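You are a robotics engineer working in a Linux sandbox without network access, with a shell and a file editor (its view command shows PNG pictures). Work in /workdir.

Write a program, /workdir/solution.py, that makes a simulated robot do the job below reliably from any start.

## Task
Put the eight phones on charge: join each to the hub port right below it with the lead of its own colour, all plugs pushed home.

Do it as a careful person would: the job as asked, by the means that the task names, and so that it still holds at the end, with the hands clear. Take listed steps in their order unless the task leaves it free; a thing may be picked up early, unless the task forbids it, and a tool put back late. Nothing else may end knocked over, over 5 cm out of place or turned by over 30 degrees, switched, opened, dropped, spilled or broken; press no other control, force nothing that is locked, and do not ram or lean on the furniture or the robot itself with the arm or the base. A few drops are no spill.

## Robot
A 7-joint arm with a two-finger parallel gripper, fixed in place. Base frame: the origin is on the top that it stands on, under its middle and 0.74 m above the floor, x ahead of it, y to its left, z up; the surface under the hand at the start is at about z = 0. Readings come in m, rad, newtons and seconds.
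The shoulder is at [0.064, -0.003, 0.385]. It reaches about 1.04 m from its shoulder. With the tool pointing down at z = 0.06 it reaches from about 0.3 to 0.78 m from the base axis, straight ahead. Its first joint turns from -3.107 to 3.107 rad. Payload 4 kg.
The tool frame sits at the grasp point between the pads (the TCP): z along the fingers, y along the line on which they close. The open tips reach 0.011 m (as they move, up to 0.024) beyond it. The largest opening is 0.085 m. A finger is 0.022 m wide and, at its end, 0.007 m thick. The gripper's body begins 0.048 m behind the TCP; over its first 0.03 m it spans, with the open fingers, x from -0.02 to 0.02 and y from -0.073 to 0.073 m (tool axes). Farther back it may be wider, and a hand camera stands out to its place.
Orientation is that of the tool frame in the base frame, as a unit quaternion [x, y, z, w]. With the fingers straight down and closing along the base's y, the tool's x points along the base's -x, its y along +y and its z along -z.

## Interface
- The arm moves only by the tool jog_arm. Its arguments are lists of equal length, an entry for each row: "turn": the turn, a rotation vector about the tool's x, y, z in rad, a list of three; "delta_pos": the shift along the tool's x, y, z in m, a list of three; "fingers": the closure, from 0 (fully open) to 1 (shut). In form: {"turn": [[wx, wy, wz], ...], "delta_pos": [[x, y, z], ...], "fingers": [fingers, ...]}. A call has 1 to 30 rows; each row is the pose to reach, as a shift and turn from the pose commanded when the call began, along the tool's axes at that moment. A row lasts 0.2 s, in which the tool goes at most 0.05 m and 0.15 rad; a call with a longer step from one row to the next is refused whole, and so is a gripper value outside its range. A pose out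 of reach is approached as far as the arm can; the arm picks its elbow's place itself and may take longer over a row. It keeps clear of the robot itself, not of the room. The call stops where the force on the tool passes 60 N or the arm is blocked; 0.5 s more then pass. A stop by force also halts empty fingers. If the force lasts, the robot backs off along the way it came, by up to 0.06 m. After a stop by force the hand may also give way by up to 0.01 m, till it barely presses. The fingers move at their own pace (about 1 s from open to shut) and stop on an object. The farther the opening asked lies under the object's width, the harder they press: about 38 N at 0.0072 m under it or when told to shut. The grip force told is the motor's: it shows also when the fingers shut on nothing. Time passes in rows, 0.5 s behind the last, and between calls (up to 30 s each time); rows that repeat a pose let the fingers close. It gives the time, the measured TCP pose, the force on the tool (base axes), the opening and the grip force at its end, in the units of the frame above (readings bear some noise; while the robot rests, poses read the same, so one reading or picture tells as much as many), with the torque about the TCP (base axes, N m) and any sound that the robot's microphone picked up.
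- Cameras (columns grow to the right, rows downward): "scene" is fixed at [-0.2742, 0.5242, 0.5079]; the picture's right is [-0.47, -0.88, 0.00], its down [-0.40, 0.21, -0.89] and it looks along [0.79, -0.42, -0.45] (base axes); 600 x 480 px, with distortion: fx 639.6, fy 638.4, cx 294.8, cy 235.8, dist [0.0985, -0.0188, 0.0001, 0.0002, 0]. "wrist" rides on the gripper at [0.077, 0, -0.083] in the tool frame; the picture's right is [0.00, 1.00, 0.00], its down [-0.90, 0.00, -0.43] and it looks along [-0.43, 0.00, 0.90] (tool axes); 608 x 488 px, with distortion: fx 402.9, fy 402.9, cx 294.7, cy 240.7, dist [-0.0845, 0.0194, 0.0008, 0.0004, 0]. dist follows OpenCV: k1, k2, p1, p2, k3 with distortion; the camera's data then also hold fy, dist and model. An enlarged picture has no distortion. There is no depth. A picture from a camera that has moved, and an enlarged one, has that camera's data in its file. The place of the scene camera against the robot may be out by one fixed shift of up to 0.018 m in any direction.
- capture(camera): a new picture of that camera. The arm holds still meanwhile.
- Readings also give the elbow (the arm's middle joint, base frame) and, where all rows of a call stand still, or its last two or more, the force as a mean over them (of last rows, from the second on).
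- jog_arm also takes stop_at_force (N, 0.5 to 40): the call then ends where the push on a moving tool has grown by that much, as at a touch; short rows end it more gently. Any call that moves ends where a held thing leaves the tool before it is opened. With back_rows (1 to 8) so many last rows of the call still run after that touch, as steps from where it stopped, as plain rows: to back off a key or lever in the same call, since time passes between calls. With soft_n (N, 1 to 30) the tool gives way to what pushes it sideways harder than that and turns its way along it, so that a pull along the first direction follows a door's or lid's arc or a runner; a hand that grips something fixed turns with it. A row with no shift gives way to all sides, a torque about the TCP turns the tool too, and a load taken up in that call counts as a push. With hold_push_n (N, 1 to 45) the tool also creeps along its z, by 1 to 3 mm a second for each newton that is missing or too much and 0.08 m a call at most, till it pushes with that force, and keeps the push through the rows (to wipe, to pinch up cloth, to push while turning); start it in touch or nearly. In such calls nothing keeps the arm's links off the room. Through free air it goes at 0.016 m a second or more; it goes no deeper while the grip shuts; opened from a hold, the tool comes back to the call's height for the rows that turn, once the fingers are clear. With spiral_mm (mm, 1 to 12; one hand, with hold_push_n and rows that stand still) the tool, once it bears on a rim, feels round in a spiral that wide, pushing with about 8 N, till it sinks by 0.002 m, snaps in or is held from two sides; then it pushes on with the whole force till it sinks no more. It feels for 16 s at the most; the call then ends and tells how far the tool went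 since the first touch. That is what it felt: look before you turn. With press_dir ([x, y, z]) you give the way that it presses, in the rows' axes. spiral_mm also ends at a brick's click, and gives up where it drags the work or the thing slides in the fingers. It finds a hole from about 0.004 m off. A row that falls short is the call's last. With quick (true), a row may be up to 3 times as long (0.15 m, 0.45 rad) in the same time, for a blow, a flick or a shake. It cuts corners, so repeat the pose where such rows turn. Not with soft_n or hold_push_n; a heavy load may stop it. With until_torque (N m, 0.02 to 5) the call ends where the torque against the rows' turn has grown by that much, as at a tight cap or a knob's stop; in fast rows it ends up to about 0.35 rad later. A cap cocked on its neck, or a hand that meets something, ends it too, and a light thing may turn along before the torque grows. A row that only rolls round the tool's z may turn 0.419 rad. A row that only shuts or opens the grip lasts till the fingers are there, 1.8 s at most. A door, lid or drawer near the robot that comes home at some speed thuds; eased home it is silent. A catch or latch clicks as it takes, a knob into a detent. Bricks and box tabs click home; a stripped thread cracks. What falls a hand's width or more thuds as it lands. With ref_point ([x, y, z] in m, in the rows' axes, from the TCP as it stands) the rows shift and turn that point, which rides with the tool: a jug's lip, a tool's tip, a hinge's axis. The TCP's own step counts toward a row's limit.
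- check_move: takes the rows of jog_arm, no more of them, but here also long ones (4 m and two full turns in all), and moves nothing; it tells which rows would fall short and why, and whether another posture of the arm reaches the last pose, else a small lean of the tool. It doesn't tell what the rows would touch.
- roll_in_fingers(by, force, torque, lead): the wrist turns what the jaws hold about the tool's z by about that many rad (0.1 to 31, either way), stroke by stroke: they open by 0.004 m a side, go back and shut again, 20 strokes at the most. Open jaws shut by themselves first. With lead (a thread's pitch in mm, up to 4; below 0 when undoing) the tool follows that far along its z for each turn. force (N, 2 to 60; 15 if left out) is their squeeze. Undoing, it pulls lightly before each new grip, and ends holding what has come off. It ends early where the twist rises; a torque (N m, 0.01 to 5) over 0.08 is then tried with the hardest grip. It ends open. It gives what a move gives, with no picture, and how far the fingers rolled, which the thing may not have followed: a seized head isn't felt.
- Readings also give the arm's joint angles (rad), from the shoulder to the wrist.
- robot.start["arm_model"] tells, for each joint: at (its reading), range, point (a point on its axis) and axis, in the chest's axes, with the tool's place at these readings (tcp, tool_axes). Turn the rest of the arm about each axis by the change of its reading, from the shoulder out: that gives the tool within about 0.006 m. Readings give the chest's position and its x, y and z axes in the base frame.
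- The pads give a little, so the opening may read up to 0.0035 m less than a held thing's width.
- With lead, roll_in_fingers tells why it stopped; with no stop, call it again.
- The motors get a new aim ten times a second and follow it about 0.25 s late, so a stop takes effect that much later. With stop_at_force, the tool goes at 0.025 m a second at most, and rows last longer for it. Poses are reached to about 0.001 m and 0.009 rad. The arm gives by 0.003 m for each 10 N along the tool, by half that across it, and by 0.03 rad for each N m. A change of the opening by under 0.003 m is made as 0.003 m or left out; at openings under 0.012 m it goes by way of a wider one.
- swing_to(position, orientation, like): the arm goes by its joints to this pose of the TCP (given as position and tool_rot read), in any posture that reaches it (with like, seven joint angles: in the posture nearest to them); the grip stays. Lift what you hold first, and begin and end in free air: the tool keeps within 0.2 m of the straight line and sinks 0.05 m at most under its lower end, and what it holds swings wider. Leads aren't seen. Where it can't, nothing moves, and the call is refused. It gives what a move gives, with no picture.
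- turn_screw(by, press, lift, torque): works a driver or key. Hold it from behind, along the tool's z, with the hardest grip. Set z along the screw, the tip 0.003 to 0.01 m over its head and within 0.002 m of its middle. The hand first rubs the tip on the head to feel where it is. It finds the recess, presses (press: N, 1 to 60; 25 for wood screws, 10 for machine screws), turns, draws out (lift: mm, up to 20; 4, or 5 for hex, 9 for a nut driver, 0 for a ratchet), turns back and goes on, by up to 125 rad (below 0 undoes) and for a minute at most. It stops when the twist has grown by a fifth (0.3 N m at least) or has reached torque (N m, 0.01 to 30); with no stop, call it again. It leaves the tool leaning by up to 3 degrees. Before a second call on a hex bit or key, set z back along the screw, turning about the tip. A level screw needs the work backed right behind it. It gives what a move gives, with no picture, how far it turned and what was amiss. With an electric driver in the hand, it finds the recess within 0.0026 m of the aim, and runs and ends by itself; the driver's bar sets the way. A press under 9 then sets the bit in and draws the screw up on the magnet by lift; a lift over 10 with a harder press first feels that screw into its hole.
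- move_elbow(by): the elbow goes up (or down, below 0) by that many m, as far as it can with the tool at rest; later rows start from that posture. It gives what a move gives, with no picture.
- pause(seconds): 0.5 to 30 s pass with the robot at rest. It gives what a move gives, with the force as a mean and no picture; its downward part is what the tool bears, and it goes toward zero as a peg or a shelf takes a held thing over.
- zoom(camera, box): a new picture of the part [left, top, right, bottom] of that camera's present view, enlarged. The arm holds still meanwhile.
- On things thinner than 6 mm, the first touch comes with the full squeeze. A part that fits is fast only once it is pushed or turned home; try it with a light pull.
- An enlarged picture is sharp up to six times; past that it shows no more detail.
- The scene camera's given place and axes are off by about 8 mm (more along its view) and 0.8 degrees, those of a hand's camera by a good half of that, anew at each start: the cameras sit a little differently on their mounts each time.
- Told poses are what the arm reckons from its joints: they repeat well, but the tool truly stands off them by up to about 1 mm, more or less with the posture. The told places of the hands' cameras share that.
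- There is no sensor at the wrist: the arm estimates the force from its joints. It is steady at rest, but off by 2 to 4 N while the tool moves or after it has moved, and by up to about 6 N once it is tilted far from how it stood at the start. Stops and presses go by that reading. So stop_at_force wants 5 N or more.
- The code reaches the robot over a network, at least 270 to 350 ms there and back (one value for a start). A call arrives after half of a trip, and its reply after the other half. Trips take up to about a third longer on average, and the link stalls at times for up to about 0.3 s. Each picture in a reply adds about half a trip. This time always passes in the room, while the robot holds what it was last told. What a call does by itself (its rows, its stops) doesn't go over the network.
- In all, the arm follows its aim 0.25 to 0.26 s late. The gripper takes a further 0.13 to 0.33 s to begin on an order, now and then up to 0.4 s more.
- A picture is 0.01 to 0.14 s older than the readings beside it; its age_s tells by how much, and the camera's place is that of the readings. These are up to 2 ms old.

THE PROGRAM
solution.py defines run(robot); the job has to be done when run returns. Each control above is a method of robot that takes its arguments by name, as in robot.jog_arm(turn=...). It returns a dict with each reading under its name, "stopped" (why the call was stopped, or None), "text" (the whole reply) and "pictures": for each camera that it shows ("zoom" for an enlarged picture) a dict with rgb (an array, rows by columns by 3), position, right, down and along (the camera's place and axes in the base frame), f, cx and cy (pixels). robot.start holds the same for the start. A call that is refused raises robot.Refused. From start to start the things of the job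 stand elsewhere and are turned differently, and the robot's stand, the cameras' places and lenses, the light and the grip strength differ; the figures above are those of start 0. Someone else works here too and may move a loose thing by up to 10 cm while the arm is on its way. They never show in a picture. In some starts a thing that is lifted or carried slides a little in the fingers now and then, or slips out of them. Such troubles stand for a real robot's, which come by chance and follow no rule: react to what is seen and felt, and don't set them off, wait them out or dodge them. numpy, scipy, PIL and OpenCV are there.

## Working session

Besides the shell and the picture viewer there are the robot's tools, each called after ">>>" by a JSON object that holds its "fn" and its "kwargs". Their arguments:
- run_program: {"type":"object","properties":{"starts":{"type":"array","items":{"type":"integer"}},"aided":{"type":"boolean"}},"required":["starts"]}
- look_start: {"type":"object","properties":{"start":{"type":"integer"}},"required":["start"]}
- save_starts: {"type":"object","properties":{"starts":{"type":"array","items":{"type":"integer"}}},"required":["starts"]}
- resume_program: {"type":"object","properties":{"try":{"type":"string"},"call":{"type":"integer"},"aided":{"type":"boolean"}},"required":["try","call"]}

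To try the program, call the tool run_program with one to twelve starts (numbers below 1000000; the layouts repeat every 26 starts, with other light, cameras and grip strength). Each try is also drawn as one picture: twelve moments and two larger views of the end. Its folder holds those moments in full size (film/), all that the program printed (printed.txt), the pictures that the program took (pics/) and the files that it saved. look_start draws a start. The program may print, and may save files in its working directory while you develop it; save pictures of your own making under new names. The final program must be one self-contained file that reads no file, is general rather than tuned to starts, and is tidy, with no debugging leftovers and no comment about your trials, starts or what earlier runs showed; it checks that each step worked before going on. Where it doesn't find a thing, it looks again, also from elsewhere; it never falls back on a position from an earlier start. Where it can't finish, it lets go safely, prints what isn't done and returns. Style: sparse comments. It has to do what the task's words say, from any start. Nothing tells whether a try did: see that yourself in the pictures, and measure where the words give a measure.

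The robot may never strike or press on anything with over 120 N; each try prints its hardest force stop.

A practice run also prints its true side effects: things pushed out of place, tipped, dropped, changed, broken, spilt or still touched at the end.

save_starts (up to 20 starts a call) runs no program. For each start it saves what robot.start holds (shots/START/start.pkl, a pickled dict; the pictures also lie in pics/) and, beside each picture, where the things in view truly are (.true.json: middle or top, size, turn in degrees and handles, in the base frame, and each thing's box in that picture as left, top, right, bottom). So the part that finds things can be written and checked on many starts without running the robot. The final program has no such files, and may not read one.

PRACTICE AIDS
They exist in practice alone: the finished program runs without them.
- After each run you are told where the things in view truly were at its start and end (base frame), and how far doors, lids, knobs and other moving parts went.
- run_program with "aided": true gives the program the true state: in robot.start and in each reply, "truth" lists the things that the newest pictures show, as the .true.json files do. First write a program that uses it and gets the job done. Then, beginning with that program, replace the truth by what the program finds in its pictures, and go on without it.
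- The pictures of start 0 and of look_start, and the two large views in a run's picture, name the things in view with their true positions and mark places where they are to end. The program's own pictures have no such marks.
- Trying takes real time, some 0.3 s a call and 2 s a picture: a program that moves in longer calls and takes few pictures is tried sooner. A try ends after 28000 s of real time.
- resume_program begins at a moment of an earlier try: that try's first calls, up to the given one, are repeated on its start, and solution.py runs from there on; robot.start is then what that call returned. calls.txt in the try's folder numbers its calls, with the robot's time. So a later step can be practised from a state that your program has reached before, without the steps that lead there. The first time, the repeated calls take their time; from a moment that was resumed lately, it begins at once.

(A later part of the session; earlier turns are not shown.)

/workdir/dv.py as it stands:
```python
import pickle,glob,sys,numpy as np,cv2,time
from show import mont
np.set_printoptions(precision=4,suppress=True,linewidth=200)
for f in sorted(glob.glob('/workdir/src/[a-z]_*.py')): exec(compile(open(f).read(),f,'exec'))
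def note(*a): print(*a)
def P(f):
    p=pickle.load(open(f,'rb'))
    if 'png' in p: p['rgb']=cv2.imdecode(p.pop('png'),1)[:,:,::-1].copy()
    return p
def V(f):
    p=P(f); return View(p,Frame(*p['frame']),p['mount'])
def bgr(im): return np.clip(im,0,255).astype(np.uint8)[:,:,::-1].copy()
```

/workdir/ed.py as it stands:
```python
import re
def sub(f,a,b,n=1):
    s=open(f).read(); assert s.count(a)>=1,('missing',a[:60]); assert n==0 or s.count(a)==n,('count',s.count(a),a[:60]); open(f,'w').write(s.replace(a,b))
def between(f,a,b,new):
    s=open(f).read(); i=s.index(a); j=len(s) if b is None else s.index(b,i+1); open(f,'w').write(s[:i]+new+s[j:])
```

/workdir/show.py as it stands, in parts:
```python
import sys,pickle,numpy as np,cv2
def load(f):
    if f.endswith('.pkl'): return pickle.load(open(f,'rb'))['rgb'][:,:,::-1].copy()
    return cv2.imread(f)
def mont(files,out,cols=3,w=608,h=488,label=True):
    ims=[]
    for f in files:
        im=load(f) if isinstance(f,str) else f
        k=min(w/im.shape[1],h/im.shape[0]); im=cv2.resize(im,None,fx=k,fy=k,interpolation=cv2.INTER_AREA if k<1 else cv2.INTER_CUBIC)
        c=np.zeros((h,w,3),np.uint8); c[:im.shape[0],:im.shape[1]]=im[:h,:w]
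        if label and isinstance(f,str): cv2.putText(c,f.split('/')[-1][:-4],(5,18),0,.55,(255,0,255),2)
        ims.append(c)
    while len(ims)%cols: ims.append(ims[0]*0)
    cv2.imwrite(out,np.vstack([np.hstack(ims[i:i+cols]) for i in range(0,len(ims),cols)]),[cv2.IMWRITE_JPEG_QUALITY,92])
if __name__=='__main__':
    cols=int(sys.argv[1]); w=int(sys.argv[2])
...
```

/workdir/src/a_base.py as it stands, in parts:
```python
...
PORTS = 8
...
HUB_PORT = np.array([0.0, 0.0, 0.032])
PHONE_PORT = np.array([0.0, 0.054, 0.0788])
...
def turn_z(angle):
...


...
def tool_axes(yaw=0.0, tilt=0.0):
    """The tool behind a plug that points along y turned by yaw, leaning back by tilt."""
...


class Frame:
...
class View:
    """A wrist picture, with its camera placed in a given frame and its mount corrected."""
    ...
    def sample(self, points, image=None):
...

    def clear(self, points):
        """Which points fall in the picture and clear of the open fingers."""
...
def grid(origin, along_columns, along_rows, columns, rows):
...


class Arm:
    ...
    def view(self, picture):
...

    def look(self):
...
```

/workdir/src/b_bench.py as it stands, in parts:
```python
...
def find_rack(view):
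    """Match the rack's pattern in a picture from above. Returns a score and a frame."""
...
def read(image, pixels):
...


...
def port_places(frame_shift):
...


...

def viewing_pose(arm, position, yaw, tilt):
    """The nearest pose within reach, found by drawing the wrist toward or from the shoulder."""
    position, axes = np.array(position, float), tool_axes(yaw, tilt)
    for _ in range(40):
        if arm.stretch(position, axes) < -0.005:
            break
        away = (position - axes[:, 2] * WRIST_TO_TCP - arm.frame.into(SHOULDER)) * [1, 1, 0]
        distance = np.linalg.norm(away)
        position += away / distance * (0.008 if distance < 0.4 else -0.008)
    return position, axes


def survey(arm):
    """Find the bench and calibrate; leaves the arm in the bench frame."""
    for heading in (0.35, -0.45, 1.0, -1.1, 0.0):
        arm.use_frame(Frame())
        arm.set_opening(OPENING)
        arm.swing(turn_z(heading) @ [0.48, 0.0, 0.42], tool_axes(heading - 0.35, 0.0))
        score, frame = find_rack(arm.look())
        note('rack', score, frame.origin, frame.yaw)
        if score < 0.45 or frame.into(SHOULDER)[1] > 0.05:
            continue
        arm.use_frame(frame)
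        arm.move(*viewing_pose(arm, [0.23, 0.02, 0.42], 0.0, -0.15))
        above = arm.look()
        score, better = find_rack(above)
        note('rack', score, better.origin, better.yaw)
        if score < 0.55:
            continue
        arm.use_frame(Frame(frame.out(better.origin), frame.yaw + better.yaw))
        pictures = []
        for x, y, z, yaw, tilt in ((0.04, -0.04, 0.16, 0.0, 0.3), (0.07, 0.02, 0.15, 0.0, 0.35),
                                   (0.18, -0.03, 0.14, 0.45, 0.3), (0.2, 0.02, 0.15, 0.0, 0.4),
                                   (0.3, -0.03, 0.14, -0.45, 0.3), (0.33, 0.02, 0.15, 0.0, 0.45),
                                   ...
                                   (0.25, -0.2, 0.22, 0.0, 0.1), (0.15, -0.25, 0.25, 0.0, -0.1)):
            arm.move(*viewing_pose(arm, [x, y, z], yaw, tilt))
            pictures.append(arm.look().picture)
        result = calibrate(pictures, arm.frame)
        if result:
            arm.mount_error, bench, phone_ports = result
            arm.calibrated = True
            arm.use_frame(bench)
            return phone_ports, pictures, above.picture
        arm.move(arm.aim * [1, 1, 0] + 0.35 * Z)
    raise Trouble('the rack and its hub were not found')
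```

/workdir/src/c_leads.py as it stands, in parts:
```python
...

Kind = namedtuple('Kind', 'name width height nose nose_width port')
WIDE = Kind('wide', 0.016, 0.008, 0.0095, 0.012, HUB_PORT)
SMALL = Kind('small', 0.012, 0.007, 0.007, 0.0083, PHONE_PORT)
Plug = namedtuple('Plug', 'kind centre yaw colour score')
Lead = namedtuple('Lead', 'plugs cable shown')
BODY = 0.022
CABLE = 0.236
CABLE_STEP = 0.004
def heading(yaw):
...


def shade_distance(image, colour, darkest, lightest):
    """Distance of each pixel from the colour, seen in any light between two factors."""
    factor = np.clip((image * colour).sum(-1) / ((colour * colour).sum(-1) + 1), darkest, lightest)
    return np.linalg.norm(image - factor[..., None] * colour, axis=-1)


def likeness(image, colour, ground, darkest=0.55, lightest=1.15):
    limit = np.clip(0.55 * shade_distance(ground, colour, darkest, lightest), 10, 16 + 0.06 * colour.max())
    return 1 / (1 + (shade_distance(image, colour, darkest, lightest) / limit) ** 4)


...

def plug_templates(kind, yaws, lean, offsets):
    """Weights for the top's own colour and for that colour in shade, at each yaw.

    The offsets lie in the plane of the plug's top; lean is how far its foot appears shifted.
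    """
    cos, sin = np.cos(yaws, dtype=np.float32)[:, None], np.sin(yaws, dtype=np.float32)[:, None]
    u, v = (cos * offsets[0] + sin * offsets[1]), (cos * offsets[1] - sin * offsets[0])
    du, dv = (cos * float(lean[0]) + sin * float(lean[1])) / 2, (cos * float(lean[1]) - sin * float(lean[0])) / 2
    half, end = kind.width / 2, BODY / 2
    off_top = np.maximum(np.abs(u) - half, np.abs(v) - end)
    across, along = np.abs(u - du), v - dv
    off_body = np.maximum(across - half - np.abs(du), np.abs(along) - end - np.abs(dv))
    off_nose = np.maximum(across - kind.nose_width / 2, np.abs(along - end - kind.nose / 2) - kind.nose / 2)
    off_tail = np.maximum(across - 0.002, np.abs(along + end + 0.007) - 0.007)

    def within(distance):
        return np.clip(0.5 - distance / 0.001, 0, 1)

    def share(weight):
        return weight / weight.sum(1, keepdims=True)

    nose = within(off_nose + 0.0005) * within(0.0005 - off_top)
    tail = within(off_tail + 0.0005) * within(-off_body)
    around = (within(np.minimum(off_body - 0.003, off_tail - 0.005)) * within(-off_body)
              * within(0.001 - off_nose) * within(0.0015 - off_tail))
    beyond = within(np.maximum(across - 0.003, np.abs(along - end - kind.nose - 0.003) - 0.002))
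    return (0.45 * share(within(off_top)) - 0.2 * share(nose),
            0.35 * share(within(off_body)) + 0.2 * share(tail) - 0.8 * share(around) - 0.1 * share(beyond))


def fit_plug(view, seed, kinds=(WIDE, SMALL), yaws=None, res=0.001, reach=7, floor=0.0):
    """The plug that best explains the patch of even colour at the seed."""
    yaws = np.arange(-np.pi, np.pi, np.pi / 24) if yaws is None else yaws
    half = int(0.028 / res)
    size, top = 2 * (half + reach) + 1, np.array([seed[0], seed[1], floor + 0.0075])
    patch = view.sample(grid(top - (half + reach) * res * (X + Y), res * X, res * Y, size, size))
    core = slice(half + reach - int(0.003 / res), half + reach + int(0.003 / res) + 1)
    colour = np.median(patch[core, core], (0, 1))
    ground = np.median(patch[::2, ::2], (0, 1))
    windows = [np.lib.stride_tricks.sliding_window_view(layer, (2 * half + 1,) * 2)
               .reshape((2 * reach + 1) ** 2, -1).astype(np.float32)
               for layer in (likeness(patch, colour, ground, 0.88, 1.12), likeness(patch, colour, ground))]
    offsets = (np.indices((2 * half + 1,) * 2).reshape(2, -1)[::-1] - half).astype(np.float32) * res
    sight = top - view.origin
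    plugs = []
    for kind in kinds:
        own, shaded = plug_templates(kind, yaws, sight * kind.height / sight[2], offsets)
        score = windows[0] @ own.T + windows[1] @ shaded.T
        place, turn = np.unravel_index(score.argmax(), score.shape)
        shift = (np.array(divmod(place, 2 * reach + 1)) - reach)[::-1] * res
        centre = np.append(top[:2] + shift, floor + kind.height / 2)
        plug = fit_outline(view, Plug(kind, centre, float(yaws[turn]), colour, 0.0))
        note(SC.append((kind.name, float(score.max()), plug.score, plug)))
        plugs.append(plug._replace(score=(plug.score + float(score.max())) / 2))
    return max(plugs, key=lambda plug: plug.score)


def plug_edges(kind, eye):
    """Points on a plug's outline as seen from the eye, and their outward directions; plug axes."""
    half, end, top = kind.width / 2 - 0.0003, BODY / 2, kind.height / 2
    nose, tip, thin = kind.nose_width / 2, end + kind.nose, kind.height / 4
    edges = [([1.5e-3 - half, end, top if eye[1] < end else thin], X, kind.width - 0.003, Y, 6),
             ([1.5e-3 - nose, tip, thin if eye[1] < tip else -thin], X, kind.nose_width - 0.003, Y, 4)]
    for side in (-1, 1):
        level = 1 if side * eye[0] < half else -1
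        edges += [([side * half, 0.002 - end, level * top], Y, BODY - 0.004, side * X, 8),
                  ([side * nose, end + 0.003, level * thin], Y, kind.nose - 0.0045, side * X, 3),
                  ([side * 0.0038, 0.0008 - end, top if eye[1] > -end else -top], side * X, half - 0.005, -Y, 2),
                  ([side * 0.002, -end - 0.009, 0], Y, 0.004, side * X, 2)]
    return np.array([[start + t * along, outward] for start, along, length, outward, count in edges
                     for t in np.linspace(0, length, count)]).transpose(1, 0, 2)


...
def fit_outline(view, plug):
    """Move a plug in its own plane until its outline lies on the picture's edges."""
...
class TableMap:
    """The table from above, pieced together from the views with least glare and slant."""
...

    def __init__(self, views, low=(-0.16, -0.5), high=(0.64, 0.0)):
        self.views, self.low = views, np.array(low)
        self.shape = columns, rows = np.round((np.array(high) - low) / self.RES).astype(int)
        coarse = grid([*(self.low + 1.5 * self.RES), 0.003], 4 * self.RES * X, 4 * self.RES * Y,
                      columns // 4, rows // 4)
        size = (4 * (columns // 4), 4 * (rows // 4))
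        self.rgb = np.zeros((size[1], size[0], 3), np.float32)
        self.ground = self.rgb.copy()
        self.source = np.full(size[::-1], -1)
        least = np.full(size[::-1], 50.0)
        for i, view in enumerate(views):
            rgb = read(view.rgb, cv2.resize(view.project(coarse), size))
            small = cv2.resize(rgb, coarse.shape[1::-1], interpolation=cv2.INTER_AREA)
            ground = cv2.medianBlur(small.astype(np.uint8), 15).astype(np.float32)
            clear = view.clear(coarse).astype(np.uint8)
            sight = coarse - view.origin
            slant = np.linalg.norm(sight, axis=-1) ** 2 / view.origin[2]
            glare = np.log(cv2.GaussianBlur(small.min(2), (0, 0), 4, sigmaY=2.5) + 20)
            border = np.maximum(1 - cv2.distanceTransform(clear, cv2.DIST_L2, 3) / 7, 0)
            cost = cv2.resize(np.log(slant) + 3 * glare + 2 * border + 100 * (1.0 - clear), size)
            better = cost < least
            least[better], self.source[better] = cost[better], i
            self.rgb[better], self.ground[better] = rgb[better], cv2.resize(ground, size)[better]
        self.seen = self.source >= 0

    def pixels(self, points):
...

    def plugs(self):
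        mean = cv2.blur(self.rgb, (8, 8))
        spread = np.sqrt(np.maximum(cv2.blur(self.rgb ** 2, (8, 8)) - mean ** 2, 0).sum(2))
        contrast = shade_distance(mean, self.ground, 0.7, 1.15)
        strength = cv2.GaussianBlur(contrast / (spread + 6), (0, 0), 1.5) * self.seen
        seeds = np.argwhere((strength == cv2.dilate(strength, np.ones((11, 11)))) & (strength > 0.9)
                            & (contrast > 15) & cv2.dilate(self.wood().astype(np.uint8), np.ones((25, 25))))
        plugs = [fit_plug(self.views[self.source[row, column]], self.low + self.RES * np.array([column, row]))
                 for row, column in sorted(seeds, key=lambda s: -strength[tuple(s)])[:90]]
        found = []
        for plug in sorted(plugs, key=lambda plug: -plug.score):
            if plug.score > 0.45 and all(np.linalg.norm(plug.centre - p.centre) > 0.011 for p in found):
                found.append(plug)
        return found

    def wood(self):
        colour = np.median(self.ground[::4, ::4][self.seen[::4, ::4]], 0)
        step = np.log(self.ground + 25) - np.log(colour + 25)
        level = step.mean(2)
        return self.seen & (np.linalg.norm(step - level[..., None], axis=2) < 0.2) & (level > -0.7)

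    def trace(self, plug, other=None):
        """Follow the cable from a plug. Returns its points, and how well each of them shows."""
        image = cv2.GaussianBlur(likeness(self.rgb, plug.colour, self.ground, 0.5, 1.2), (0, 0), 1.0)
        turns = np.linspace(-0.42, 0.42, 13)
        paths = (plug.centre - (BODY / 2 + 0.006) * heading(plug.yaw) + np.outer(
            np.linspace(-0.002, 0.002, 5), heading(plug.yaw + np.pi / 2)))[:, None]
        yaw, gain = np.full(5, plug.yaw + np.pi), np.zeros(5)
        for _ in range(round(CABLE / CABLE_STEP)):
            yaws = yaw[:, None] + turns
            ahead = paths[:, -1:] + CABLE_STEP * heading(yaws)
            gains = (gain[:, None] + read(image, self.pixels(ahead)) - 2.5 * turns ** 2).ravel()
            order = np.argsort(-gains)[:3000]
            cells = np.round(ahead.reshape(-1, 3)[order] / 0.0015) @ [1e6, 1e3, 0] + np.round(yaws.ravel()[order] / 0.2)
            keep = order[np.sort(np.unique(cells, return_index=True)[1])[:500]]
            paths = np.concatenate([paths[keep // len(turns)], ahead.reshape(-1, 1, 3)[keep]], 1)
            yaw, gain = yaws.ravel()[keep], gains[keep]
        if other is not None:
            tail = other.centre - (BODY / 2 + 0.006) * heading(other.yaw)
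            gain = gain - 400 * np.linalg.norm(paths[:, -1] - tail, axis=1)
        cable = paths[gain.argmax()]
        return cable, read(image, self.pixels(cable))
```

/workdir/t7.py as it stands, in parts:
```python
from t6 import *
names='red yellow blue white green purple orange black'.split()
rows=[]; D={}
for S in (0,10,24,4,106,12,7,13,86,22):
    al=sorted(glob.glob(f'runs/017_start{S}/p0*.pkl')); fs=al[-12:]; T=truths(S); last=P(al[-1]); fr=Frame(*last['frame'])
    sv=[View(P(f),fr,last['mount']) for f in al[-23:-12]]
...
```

```bash
cd /workdir; python3 - <<'EOF'
from ed import *
f='src/c_leads.py'
between(f,'def likeness','def plug_templates','''class Palette:
    """The phones' colours, each in every strength of light and sheen."""

    def __init__(self, colours):
        colours = np.array(colours) * [0.96, 1.0, 1.08]
        light = colours[colours.min(1).argmax()]
        self.table = np.zeros((PORTS, 64, 64, 64), np.float32)
        gain, sheen = np.mgrid[0.8:3.0:150j, 0:1:40j].reshape(2, -1, 1)
        for k, colour in enumerate(colours):
            shades = np.minimum(gain * colour + sheen * np.minimum(0.3 * gain, 0.6) * light, 255)
            elsewhere = np.ones((64, 64, 64), bool)
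            elsewhere[tuple((shades // 4).astype(int).T)] = False
            self.table[k] = 4 * ndimage.distance_transform_edt(elsewhere)

    def gap(self, image, k=slice(None)):
        red, green, blue = np.moveaxis(np.asarray(image).astype(int) // 4, -1, 0)
        return self.table[k, red, green, blue]

    def likeness(self, image, k, ground):
        """Near 1 where a pixel has the k-th colour rather than that of the ground."""
        gap, contrast = self.gap(image, k) + 4, shade_distance(image, ground, 0.55, 1.1)
        return contrast ** 3 / (contrast ** 3 + (1.5 * gap) ** 3 + 20 ** 3) / (1 + (gap / 30) ** 4)


''')
between(f,'def fit_plug','def plug_edges','''def fit_plugs(view, palette, seed, floor=0.0):
    """The best fit of each kind of plug to the patch of even colour at the seed."""
    res, half, reach = 0.001, 28, 7
    yaws = np.arange(-np.pi, np.pi, np.pi / 24)
    size, top = 2 * (half + reach) + 1, np.array([seed[0], seed[1], floor + 0.0075])
    patch = view.sample(grid(top - (half + reach) * res * (X + Y), res * X, res * Y, size, size))
    core = slice(half + reach - 2, half + reach + 3)
    colour = np.median(patch[core, core], (0, 1))
    ground = np.median(patch[::2, ::2], (0, 1))
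    gaps = palette.gap(colour)
    if gaps.min() > 25:
        return {}
    shaded = palette.likeness(patch, gaps.argmin(), ground)
    own = shaded / (1 + (shade_distance(patch, colour, 0.88, 1.12) / (12 + 0.06 * colour.max())) ** 4)
    if shaded[core, core].mean() < 0.35:
        return {}
    windows = [np.lib.stride_tricks.sliding_window_view(layer, (2 * half + 1,) * 2)
               .reshape((2 * reach + 1) ** 2, -1).astype(np.float32) for layer in (own, shaded)]
    offsets = (np.indices((2 * half + 1,) * 2).reshape(2, -1)[::-1] - half).astype(np.float32) * res
    sight = top - view.origin
    fits = {}
    for kind in (WIDE, SMALL):
        weights = plug_templates(kind, yaws, sight * kind.height / sight[2], offsets)
        score = (windows[0] @ weights[0].T + windows[1] @ weights[1].T) / shaded[core, core].mean()
        place, turn = np.unravel_index(score.argmax(), score.shape)
        shift = (np.array(divmod(place, 2 * reach + 1)) - reach)[::-1] * res
        centre = np.append(top[:2] + shift, floor + kind.height / 2)
        plug = fit_outline(view, Plug(kind, centre, float(yaws[turn]), colour, 0.0))
        note(SC.append((kind.name, float(score.max()), plug.score, plug)))
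        fits[kind] = plug._replace(score=(plug.score + float(score.max())) / 2)
    return fits


''')
sub(f,"WIDE = Kind('wide', 0.016, 0.008, 0.0095, 0.012, HUB_PORT)\nSMALL = Kind('small', 0.012, 0.007, 0.007, 0.0083, PHONE_PORT)","WIDE = Kind('wide', 0.016, 0.008, 0.0095, 0.012)\nSMALL = Kind('small', 0.012, 0.007, 0.007, 0.0083)")
sub(f,"nose nose_width port'","nose nose_width'")
sub(f,"CABLE = 0.236","CABLE = 0.216")
sub(f,"def __init__(self, views, low=(-0.16, -0.5), high=(0.64, 0.0)):\n        self.views, self.low = views, np.array(low)","def __init__(self, views, palette, low=(-0.16, -0.5), high=(0.64, 0.0)):\n        self.views, self.palette, self.low = views, palette, np.array(low)")
between(f,'    def plugs(self)','    def wood','''    def candidates(self):
        mean = cv2.blur(self.rgb, (8, 8))
        spread = np.sqrt(np.maximum(cv2.blur(self.rgb ** 2, (8, 8)) - mean ** 2, 0).sum(2))
        contrast = shade_distance(mean, self.ground, 0.7, 1.15)
        strength = cv2.GaussianBlur(contrast / (spread + 6), (0, 0), 1.5) * self.seen
        seeds = np.argwhere((strength == cv2.dilate(strength, np.ones((11, 11)))) & (strength > 0.9)
                            & (contrast > 15))
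        fits = [fit_plugs(self.views[self.source[row, column]], self.palette,
                          self.low + self.RES * np.array([column, row]))
                for row, column in sorted(seeds, key=lambda seed: -strength[tuple(seed)])[:120]]
        found = []
        for fit in sorted(filter(None, fits), key=lambda fit: -best_of(fit).score):
            if all(np.linalg.norm(best_of(fit).centre - best_of(other).centre) > 0.011 for other in found):
                found.append(fit)
        return found

    def leads(self):
        """The plugs and the cable of each phone's colour, as far as they show."""
        fits = self.candidates()
        slots = [(k, kind) for k in range(PORTS) for kind in (WIDE, SMALL)]
        merit = np.zeros((len(slots), len(fits) + len(slots)))
        for j, fit in enumerate(fits):
            gaps = self.palette.gap(fit[WIDE].colour)
            merit[:, j] = [fit[kind].score - 0.52 - 0.005 * gaps[k] - 0.015 * (gaps[k] - gaps.min())
                           for k, kind in slots]
        plugs = {}
        for i, j in zip(*linear_sum_assignment(merit, maximize=True)):
            if merit[i, j] > 0:
                plugs.setdefault(slots[i][0], {})[slots[i][1]] = fits[j][slots[i][1]]
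        return {k: self.trace(k, pair) for k, pair in plugs.items()}

''')
between(f,'    def trace(self',None,'''    def trace(self, k, plugs):
        """Follow the cable from the better plug; a plug that it does not reach is dropped."""
        image = cv2.GaussianBlur(self.palette.likeness(self.rgb, k, self.ground), (0, 0), 1.0)
        first, *others = sorted(plugs.values(), key=lambda plug: -plug.score)
        turns = np.linspace(-0.42, 0.42, 13)
        paths = (tail(first) + np.outer(np.linspace(-0.002, 0.002, 5), heading(first.yaw + np.pi / 2)))[:, None]
        yaw, gain = np.full(5, first.yaw + np.pi), np.zeros(5)
        for _ in range(round(CABLE / CABLE_STEP)):
            yaws = yaw[:, None] + turns
            ahead = paths[:, -1:] + CABLE_STEP * heading(yaws)
            gains = (gain[:, None] + read(image, self.pixels(ahead)) - 2.5 * turns ** 2).ravel()
            order = np.argsort(-gains)[:2500]
            cells = np.round(ahead.reshape(-1, 3)[order] / 0.002) @ [1e6, 1e3, 0]
            cells += np.round(yaws.ravel()[order] / 0.2)
            keep = order[np.sort(np.unique(cells, return_index=True)[1])[:500]]
            paths = np.concatenate([paths[keep // len(turns)], ahead.reshape(-1, 1, 3)[keep]], 1)
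            yaw, gain = yaws.ravel()[keep], gains[keep]
        for other in others:
            gain = gain - 400 * np.minimum(np.linalg.norm(paths[:, -1] - tail(other), axis=1), 0.03)
        cable = paths[gain.argmax()]
        plugs = {plug.kind: plug for plug in [first] + others
                 if plug is first or plug.score > 0.66 or np.linalg.norm(cable[-1] - tail(plug)) < 0.02}
        cable = cable if first.kind is WIDE else cable[::-1]
        return Lead(plugs, cable, read(image, self.pixels(cable)))
''')
sub(f,'def shade_distance','''def tail(plug):
    return plug.centre - (BODY / 2 + 0.006) * heading(plug.yaw)


def best_of(plugs):
    return max(plugs.values(), key=lambda plug: plug.score)


def shade_distance''')
f='src/b_bench.py'
sub(f,'def viewing_pose','''def phone_colours(views, ports):
    """The colour of each phone's case beside its port."""
    colours = []
    for port in ports:
        points = port + np.outer([-20, -16, -12, -9, 9, 12, 16, 20], 0.001 * X)
        near = sorted(views, key=lambda view: np.linalg.norm(view.origin - port))
        colours.append(np.median([view.sample(points) for view in near if view.clear(points).all()][:3], (0, 1)))
    return colours


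def viewing_pose''')
sub(f,"return phone_ports, pictures, above.picture","return phone_ports, phone_colours([arm.view(p) for p in pictures], phone_ports)")
sub(f,"""        above = arm.look()
        score, better = find_rack(above)""","""        score, better = find_rack(arm.look())""")
sub(f,"    for heading in (0.35, -0.45, 1.0, -1.1, 0.0):","    for bearing in (0.35, -0.45, 1.0, -1.1, 0.0):")
sub(f,"turn_z(heading) @ [0.48, 0.0, 0.42], tool_axes(heading - 0.35, 0.0)","turn_z(bearing) @ [0.48, 0.0, 0.42], tool_axes(bearing - 0.35, 0.0)")
sub('src/a_base.py','heading','bearing',0)
EOF
cat >> dv.py <<'EOF'
SC=[]
NAMES='red yellow blue white green purple orange black'.split()
def palette_of(run):
    al=sorted(glob.glob(run+'/p0*.pkl'))[:40]
    i=[j for j,f in enumerate(al) if np.abs(pickle.load(open(f,'rb'))['mount']).max()>0][0]; last=P(al[i])
    return Palette(phone_colours([View(P(f),Frame(*last['frame']),last['mount']) for f in al[i-10:i]],port_places(np.zeros(3))[8:]))
def draw(tm,leads,k=1.0):
    im=cv2.resize(bgr(tm.rgb),None,fx=k,fy=k)
    px=lambda p: np.round((tm.pixels(p)+.5)*k).astype(np.int32)
    for l in leads.values():
        for q,v in zip(px(l.cable),l.shown): cv2.circle(im,tuple(q),1,(255,255,0) if v>.4 else (255,0,255),-1)
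        for p in l.plugs.values():
            R=turn_z(p.yaw); w=p.kind.width/2
            cv2.polylines(im,[px(p.centre+np.array([[-w,-.011,0],[w,-.011,0],[w,.011,0],[0,.02,0],[-w,.011,0]])@R.T)],True,(255,0,255) if p.kind is WIDE else (255,255,0),1)
    im=im[::-1].copy()
    for j,l in leads.items():
        for p in l.plugs.values():
            q=px(p.centre); cv2.putText(im,'%s%.0f'%('RYBWGPOK'[j],p.score*100),(q[0]-14,im.shape[0]-q[1]-int(22*k)),0,.4,(0,0,0),1)
    return im
EOF
cat > t4.py <<'EOF'
from dv import *
import dv
dv.note=lambda *a:0
ims=[]
for S in (0,10,24,4,106,12,7,13,86,22):
    fs=sorted(glob.glob(f'runs/017_start{S}/p0*.pkl'))[-14:]; pal=palette_of(f'runs/017_start{S}')
    t=time.time(); tm=TableMap([V(f) for f in (fs[2],fs[4],fs[6],fs[7],fs[8],fs[9])],pal,low=(-0.16,-0.32)); L=tm.leads(); print(S,len(L),'%.2f'%(time.time()-t),end='; ')
    ims.append(draw(tm,L,1.1))
mont(ims,'v/m.jpg',2,880,352)
EOF
python3 t4.py
```

```text
0 8 1.22; 10 8 1.35; 24 8 1.77; 4 8 1.27; 106 8 1.16; 12 8 1.28; 7 8 1.27; 13 8 1.32; 86 8 1.74; 22 8 1.24; 
```

View /workdir/v/m.jpg

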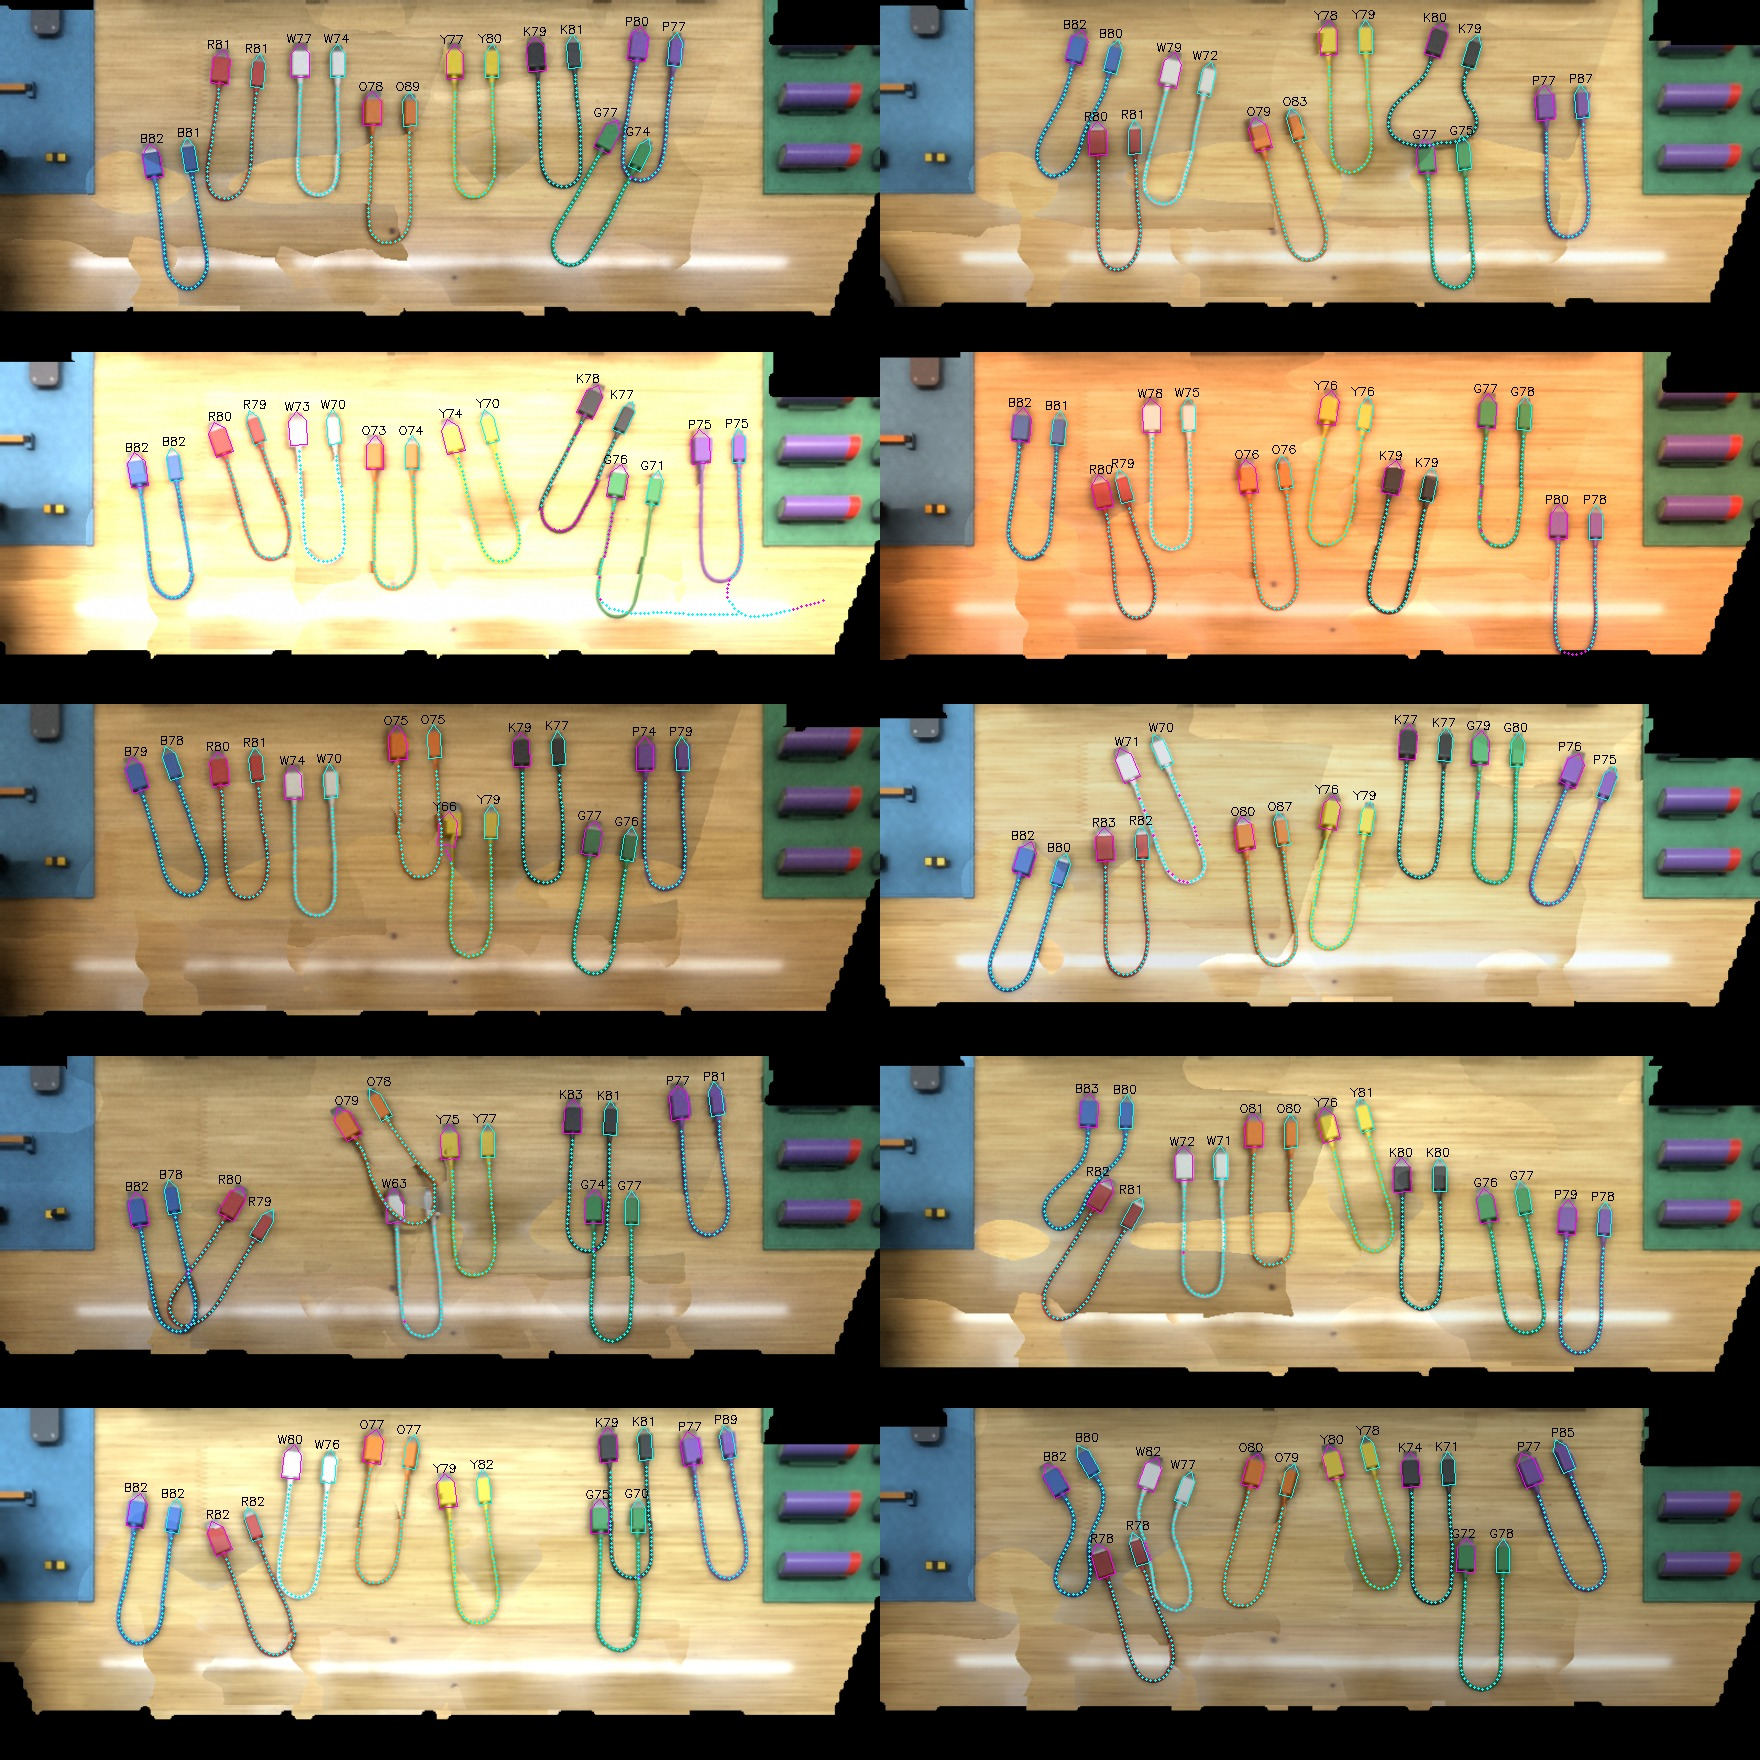

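```bash
cd /workdir
python3 - <<'EOF'
from ed import *
f='src/c_leads.py'
sub(f,"""            elsewhere = np.ones(""","""            shades = shades[shades.min(1) < 256 * (colour.min() / light.min()) ** 0.25]
            elsewhere = np.ones(""")
sub(f,"""        gap, contrast = self.gap(image, k) + 4, shade_distance(image, ground, 0.55, 1.1)
""","""        unmixed = np.clip(image + 0.3 * (image - ground), 0, 255)
        gap = np.minimum(self.gap(image, k), self.gap(unmixed, k) + 2) + 4
        contrast = shade_distance(image, ground, 0.55, 1.1)
""")
sub(f,"""        image = cv2.GaussianBlur(self.palette.likeness(self.rgb, k, self.ground), (0, 0), 1.0)
""","""        likeness = cv2.GaussianBlur(self.palette.likeness(self.rgb, k, self.ground), (0, 0), 1.0)
        image = cv2.morphologyEx(likeness, cv2.MORPH_TOPHAT, np.ones((9, 9)))
""")
sub(f,"""        return Lead(plugs, cable, read(image, self.pixels(cable)))""","""        bodies = [plug.centre + np.outer(np.arange(-3, 5) * 0.004, heading(plug.yaw)) for plug in plugs.values()]
        points = np.vstack([cable] + bodies)
        radii = np.repeat([0.002] + [kind.width / 2 for kind in plugs], [len(cable)] + [8] * len(plugs))
        return Lead(plugs, cable, points[:, :2], radii, read(likeness, self.pixels(points)))""")
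sub(f,"'plugs cable shown'","'plugs cable points radii shown'")
import pickle,numpy as np
s=pickle.load(open('shots/0/start.pkl','rb'))
print(s['arm_model']); print(s.keys())
EOF
python3 t4.py; python3 -c "
import cv2; im=cv2.imread('/workdir/v/m.jpg'); cv2.imwrite('/workdir/v/m.jpg',im[352:1056])"
```

```text
{'at': [0.98698, 0.60877, -0.13701, 1.4769, 0.08936, 1.06133, 1.99666], 'range': [[-3.05433, 3.05433], [-2.19911, 2.19911], [-3.05433, 3.05433], [0.03491, 2.53073], [-3.05433, 3.05433], [-2.04204, 2.04204], [-3.05433, 3.05433]], 'point': [[0.06, 0.0, -0.1283], [0.0645, -0.003, 0.0], [0.1361, 0.0939, 0.1726], [0.1968, 0.1972, 0.3457], [0.2666, 0.3657, 0.2447], [0.3048, 0.45, 0.1931], [0.3046, 0.4501, 0.0256]], 'axis': [[0.0, 0.0, 1.0], [-0.8344, 0.5512, 0.0], [-0.3152, -0.4771, -0.8204], [-0.8883, 0.4526, 0.0781], [-0.3621, -0.7947, 0.4871], [-0.91, 0.4147, 0.0001], [-0.0001, -0.0006, 1.0]], 'slides': [False, False, False, False, False, False, False], 'tcp': [0.3046, 0.4502, -0.1164], 'tool_axes': [[-1.0, 0.0017, -0.0001], [0.0017, 1.0, 0.0006], [0.0001, 0.0006, -1.0]]}
dict_keys(['stopped', 'text', 'clock', 'position', 'tool_rot', 'force', 'moment', 'gripper_width', 'gripper_force', 'joint angles', 'elbow', 'chest position', 'chest axes', 'pictures', 'arm_model'])
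0 8 1.58; 10 8 1.72; 24 8 1.81; 4 8 1.50; 106 8 1.72; 12 8 1.62; 7 8 2.09; 13 8 2.73; 86 8 4.14; 22 8 2.46; 
```

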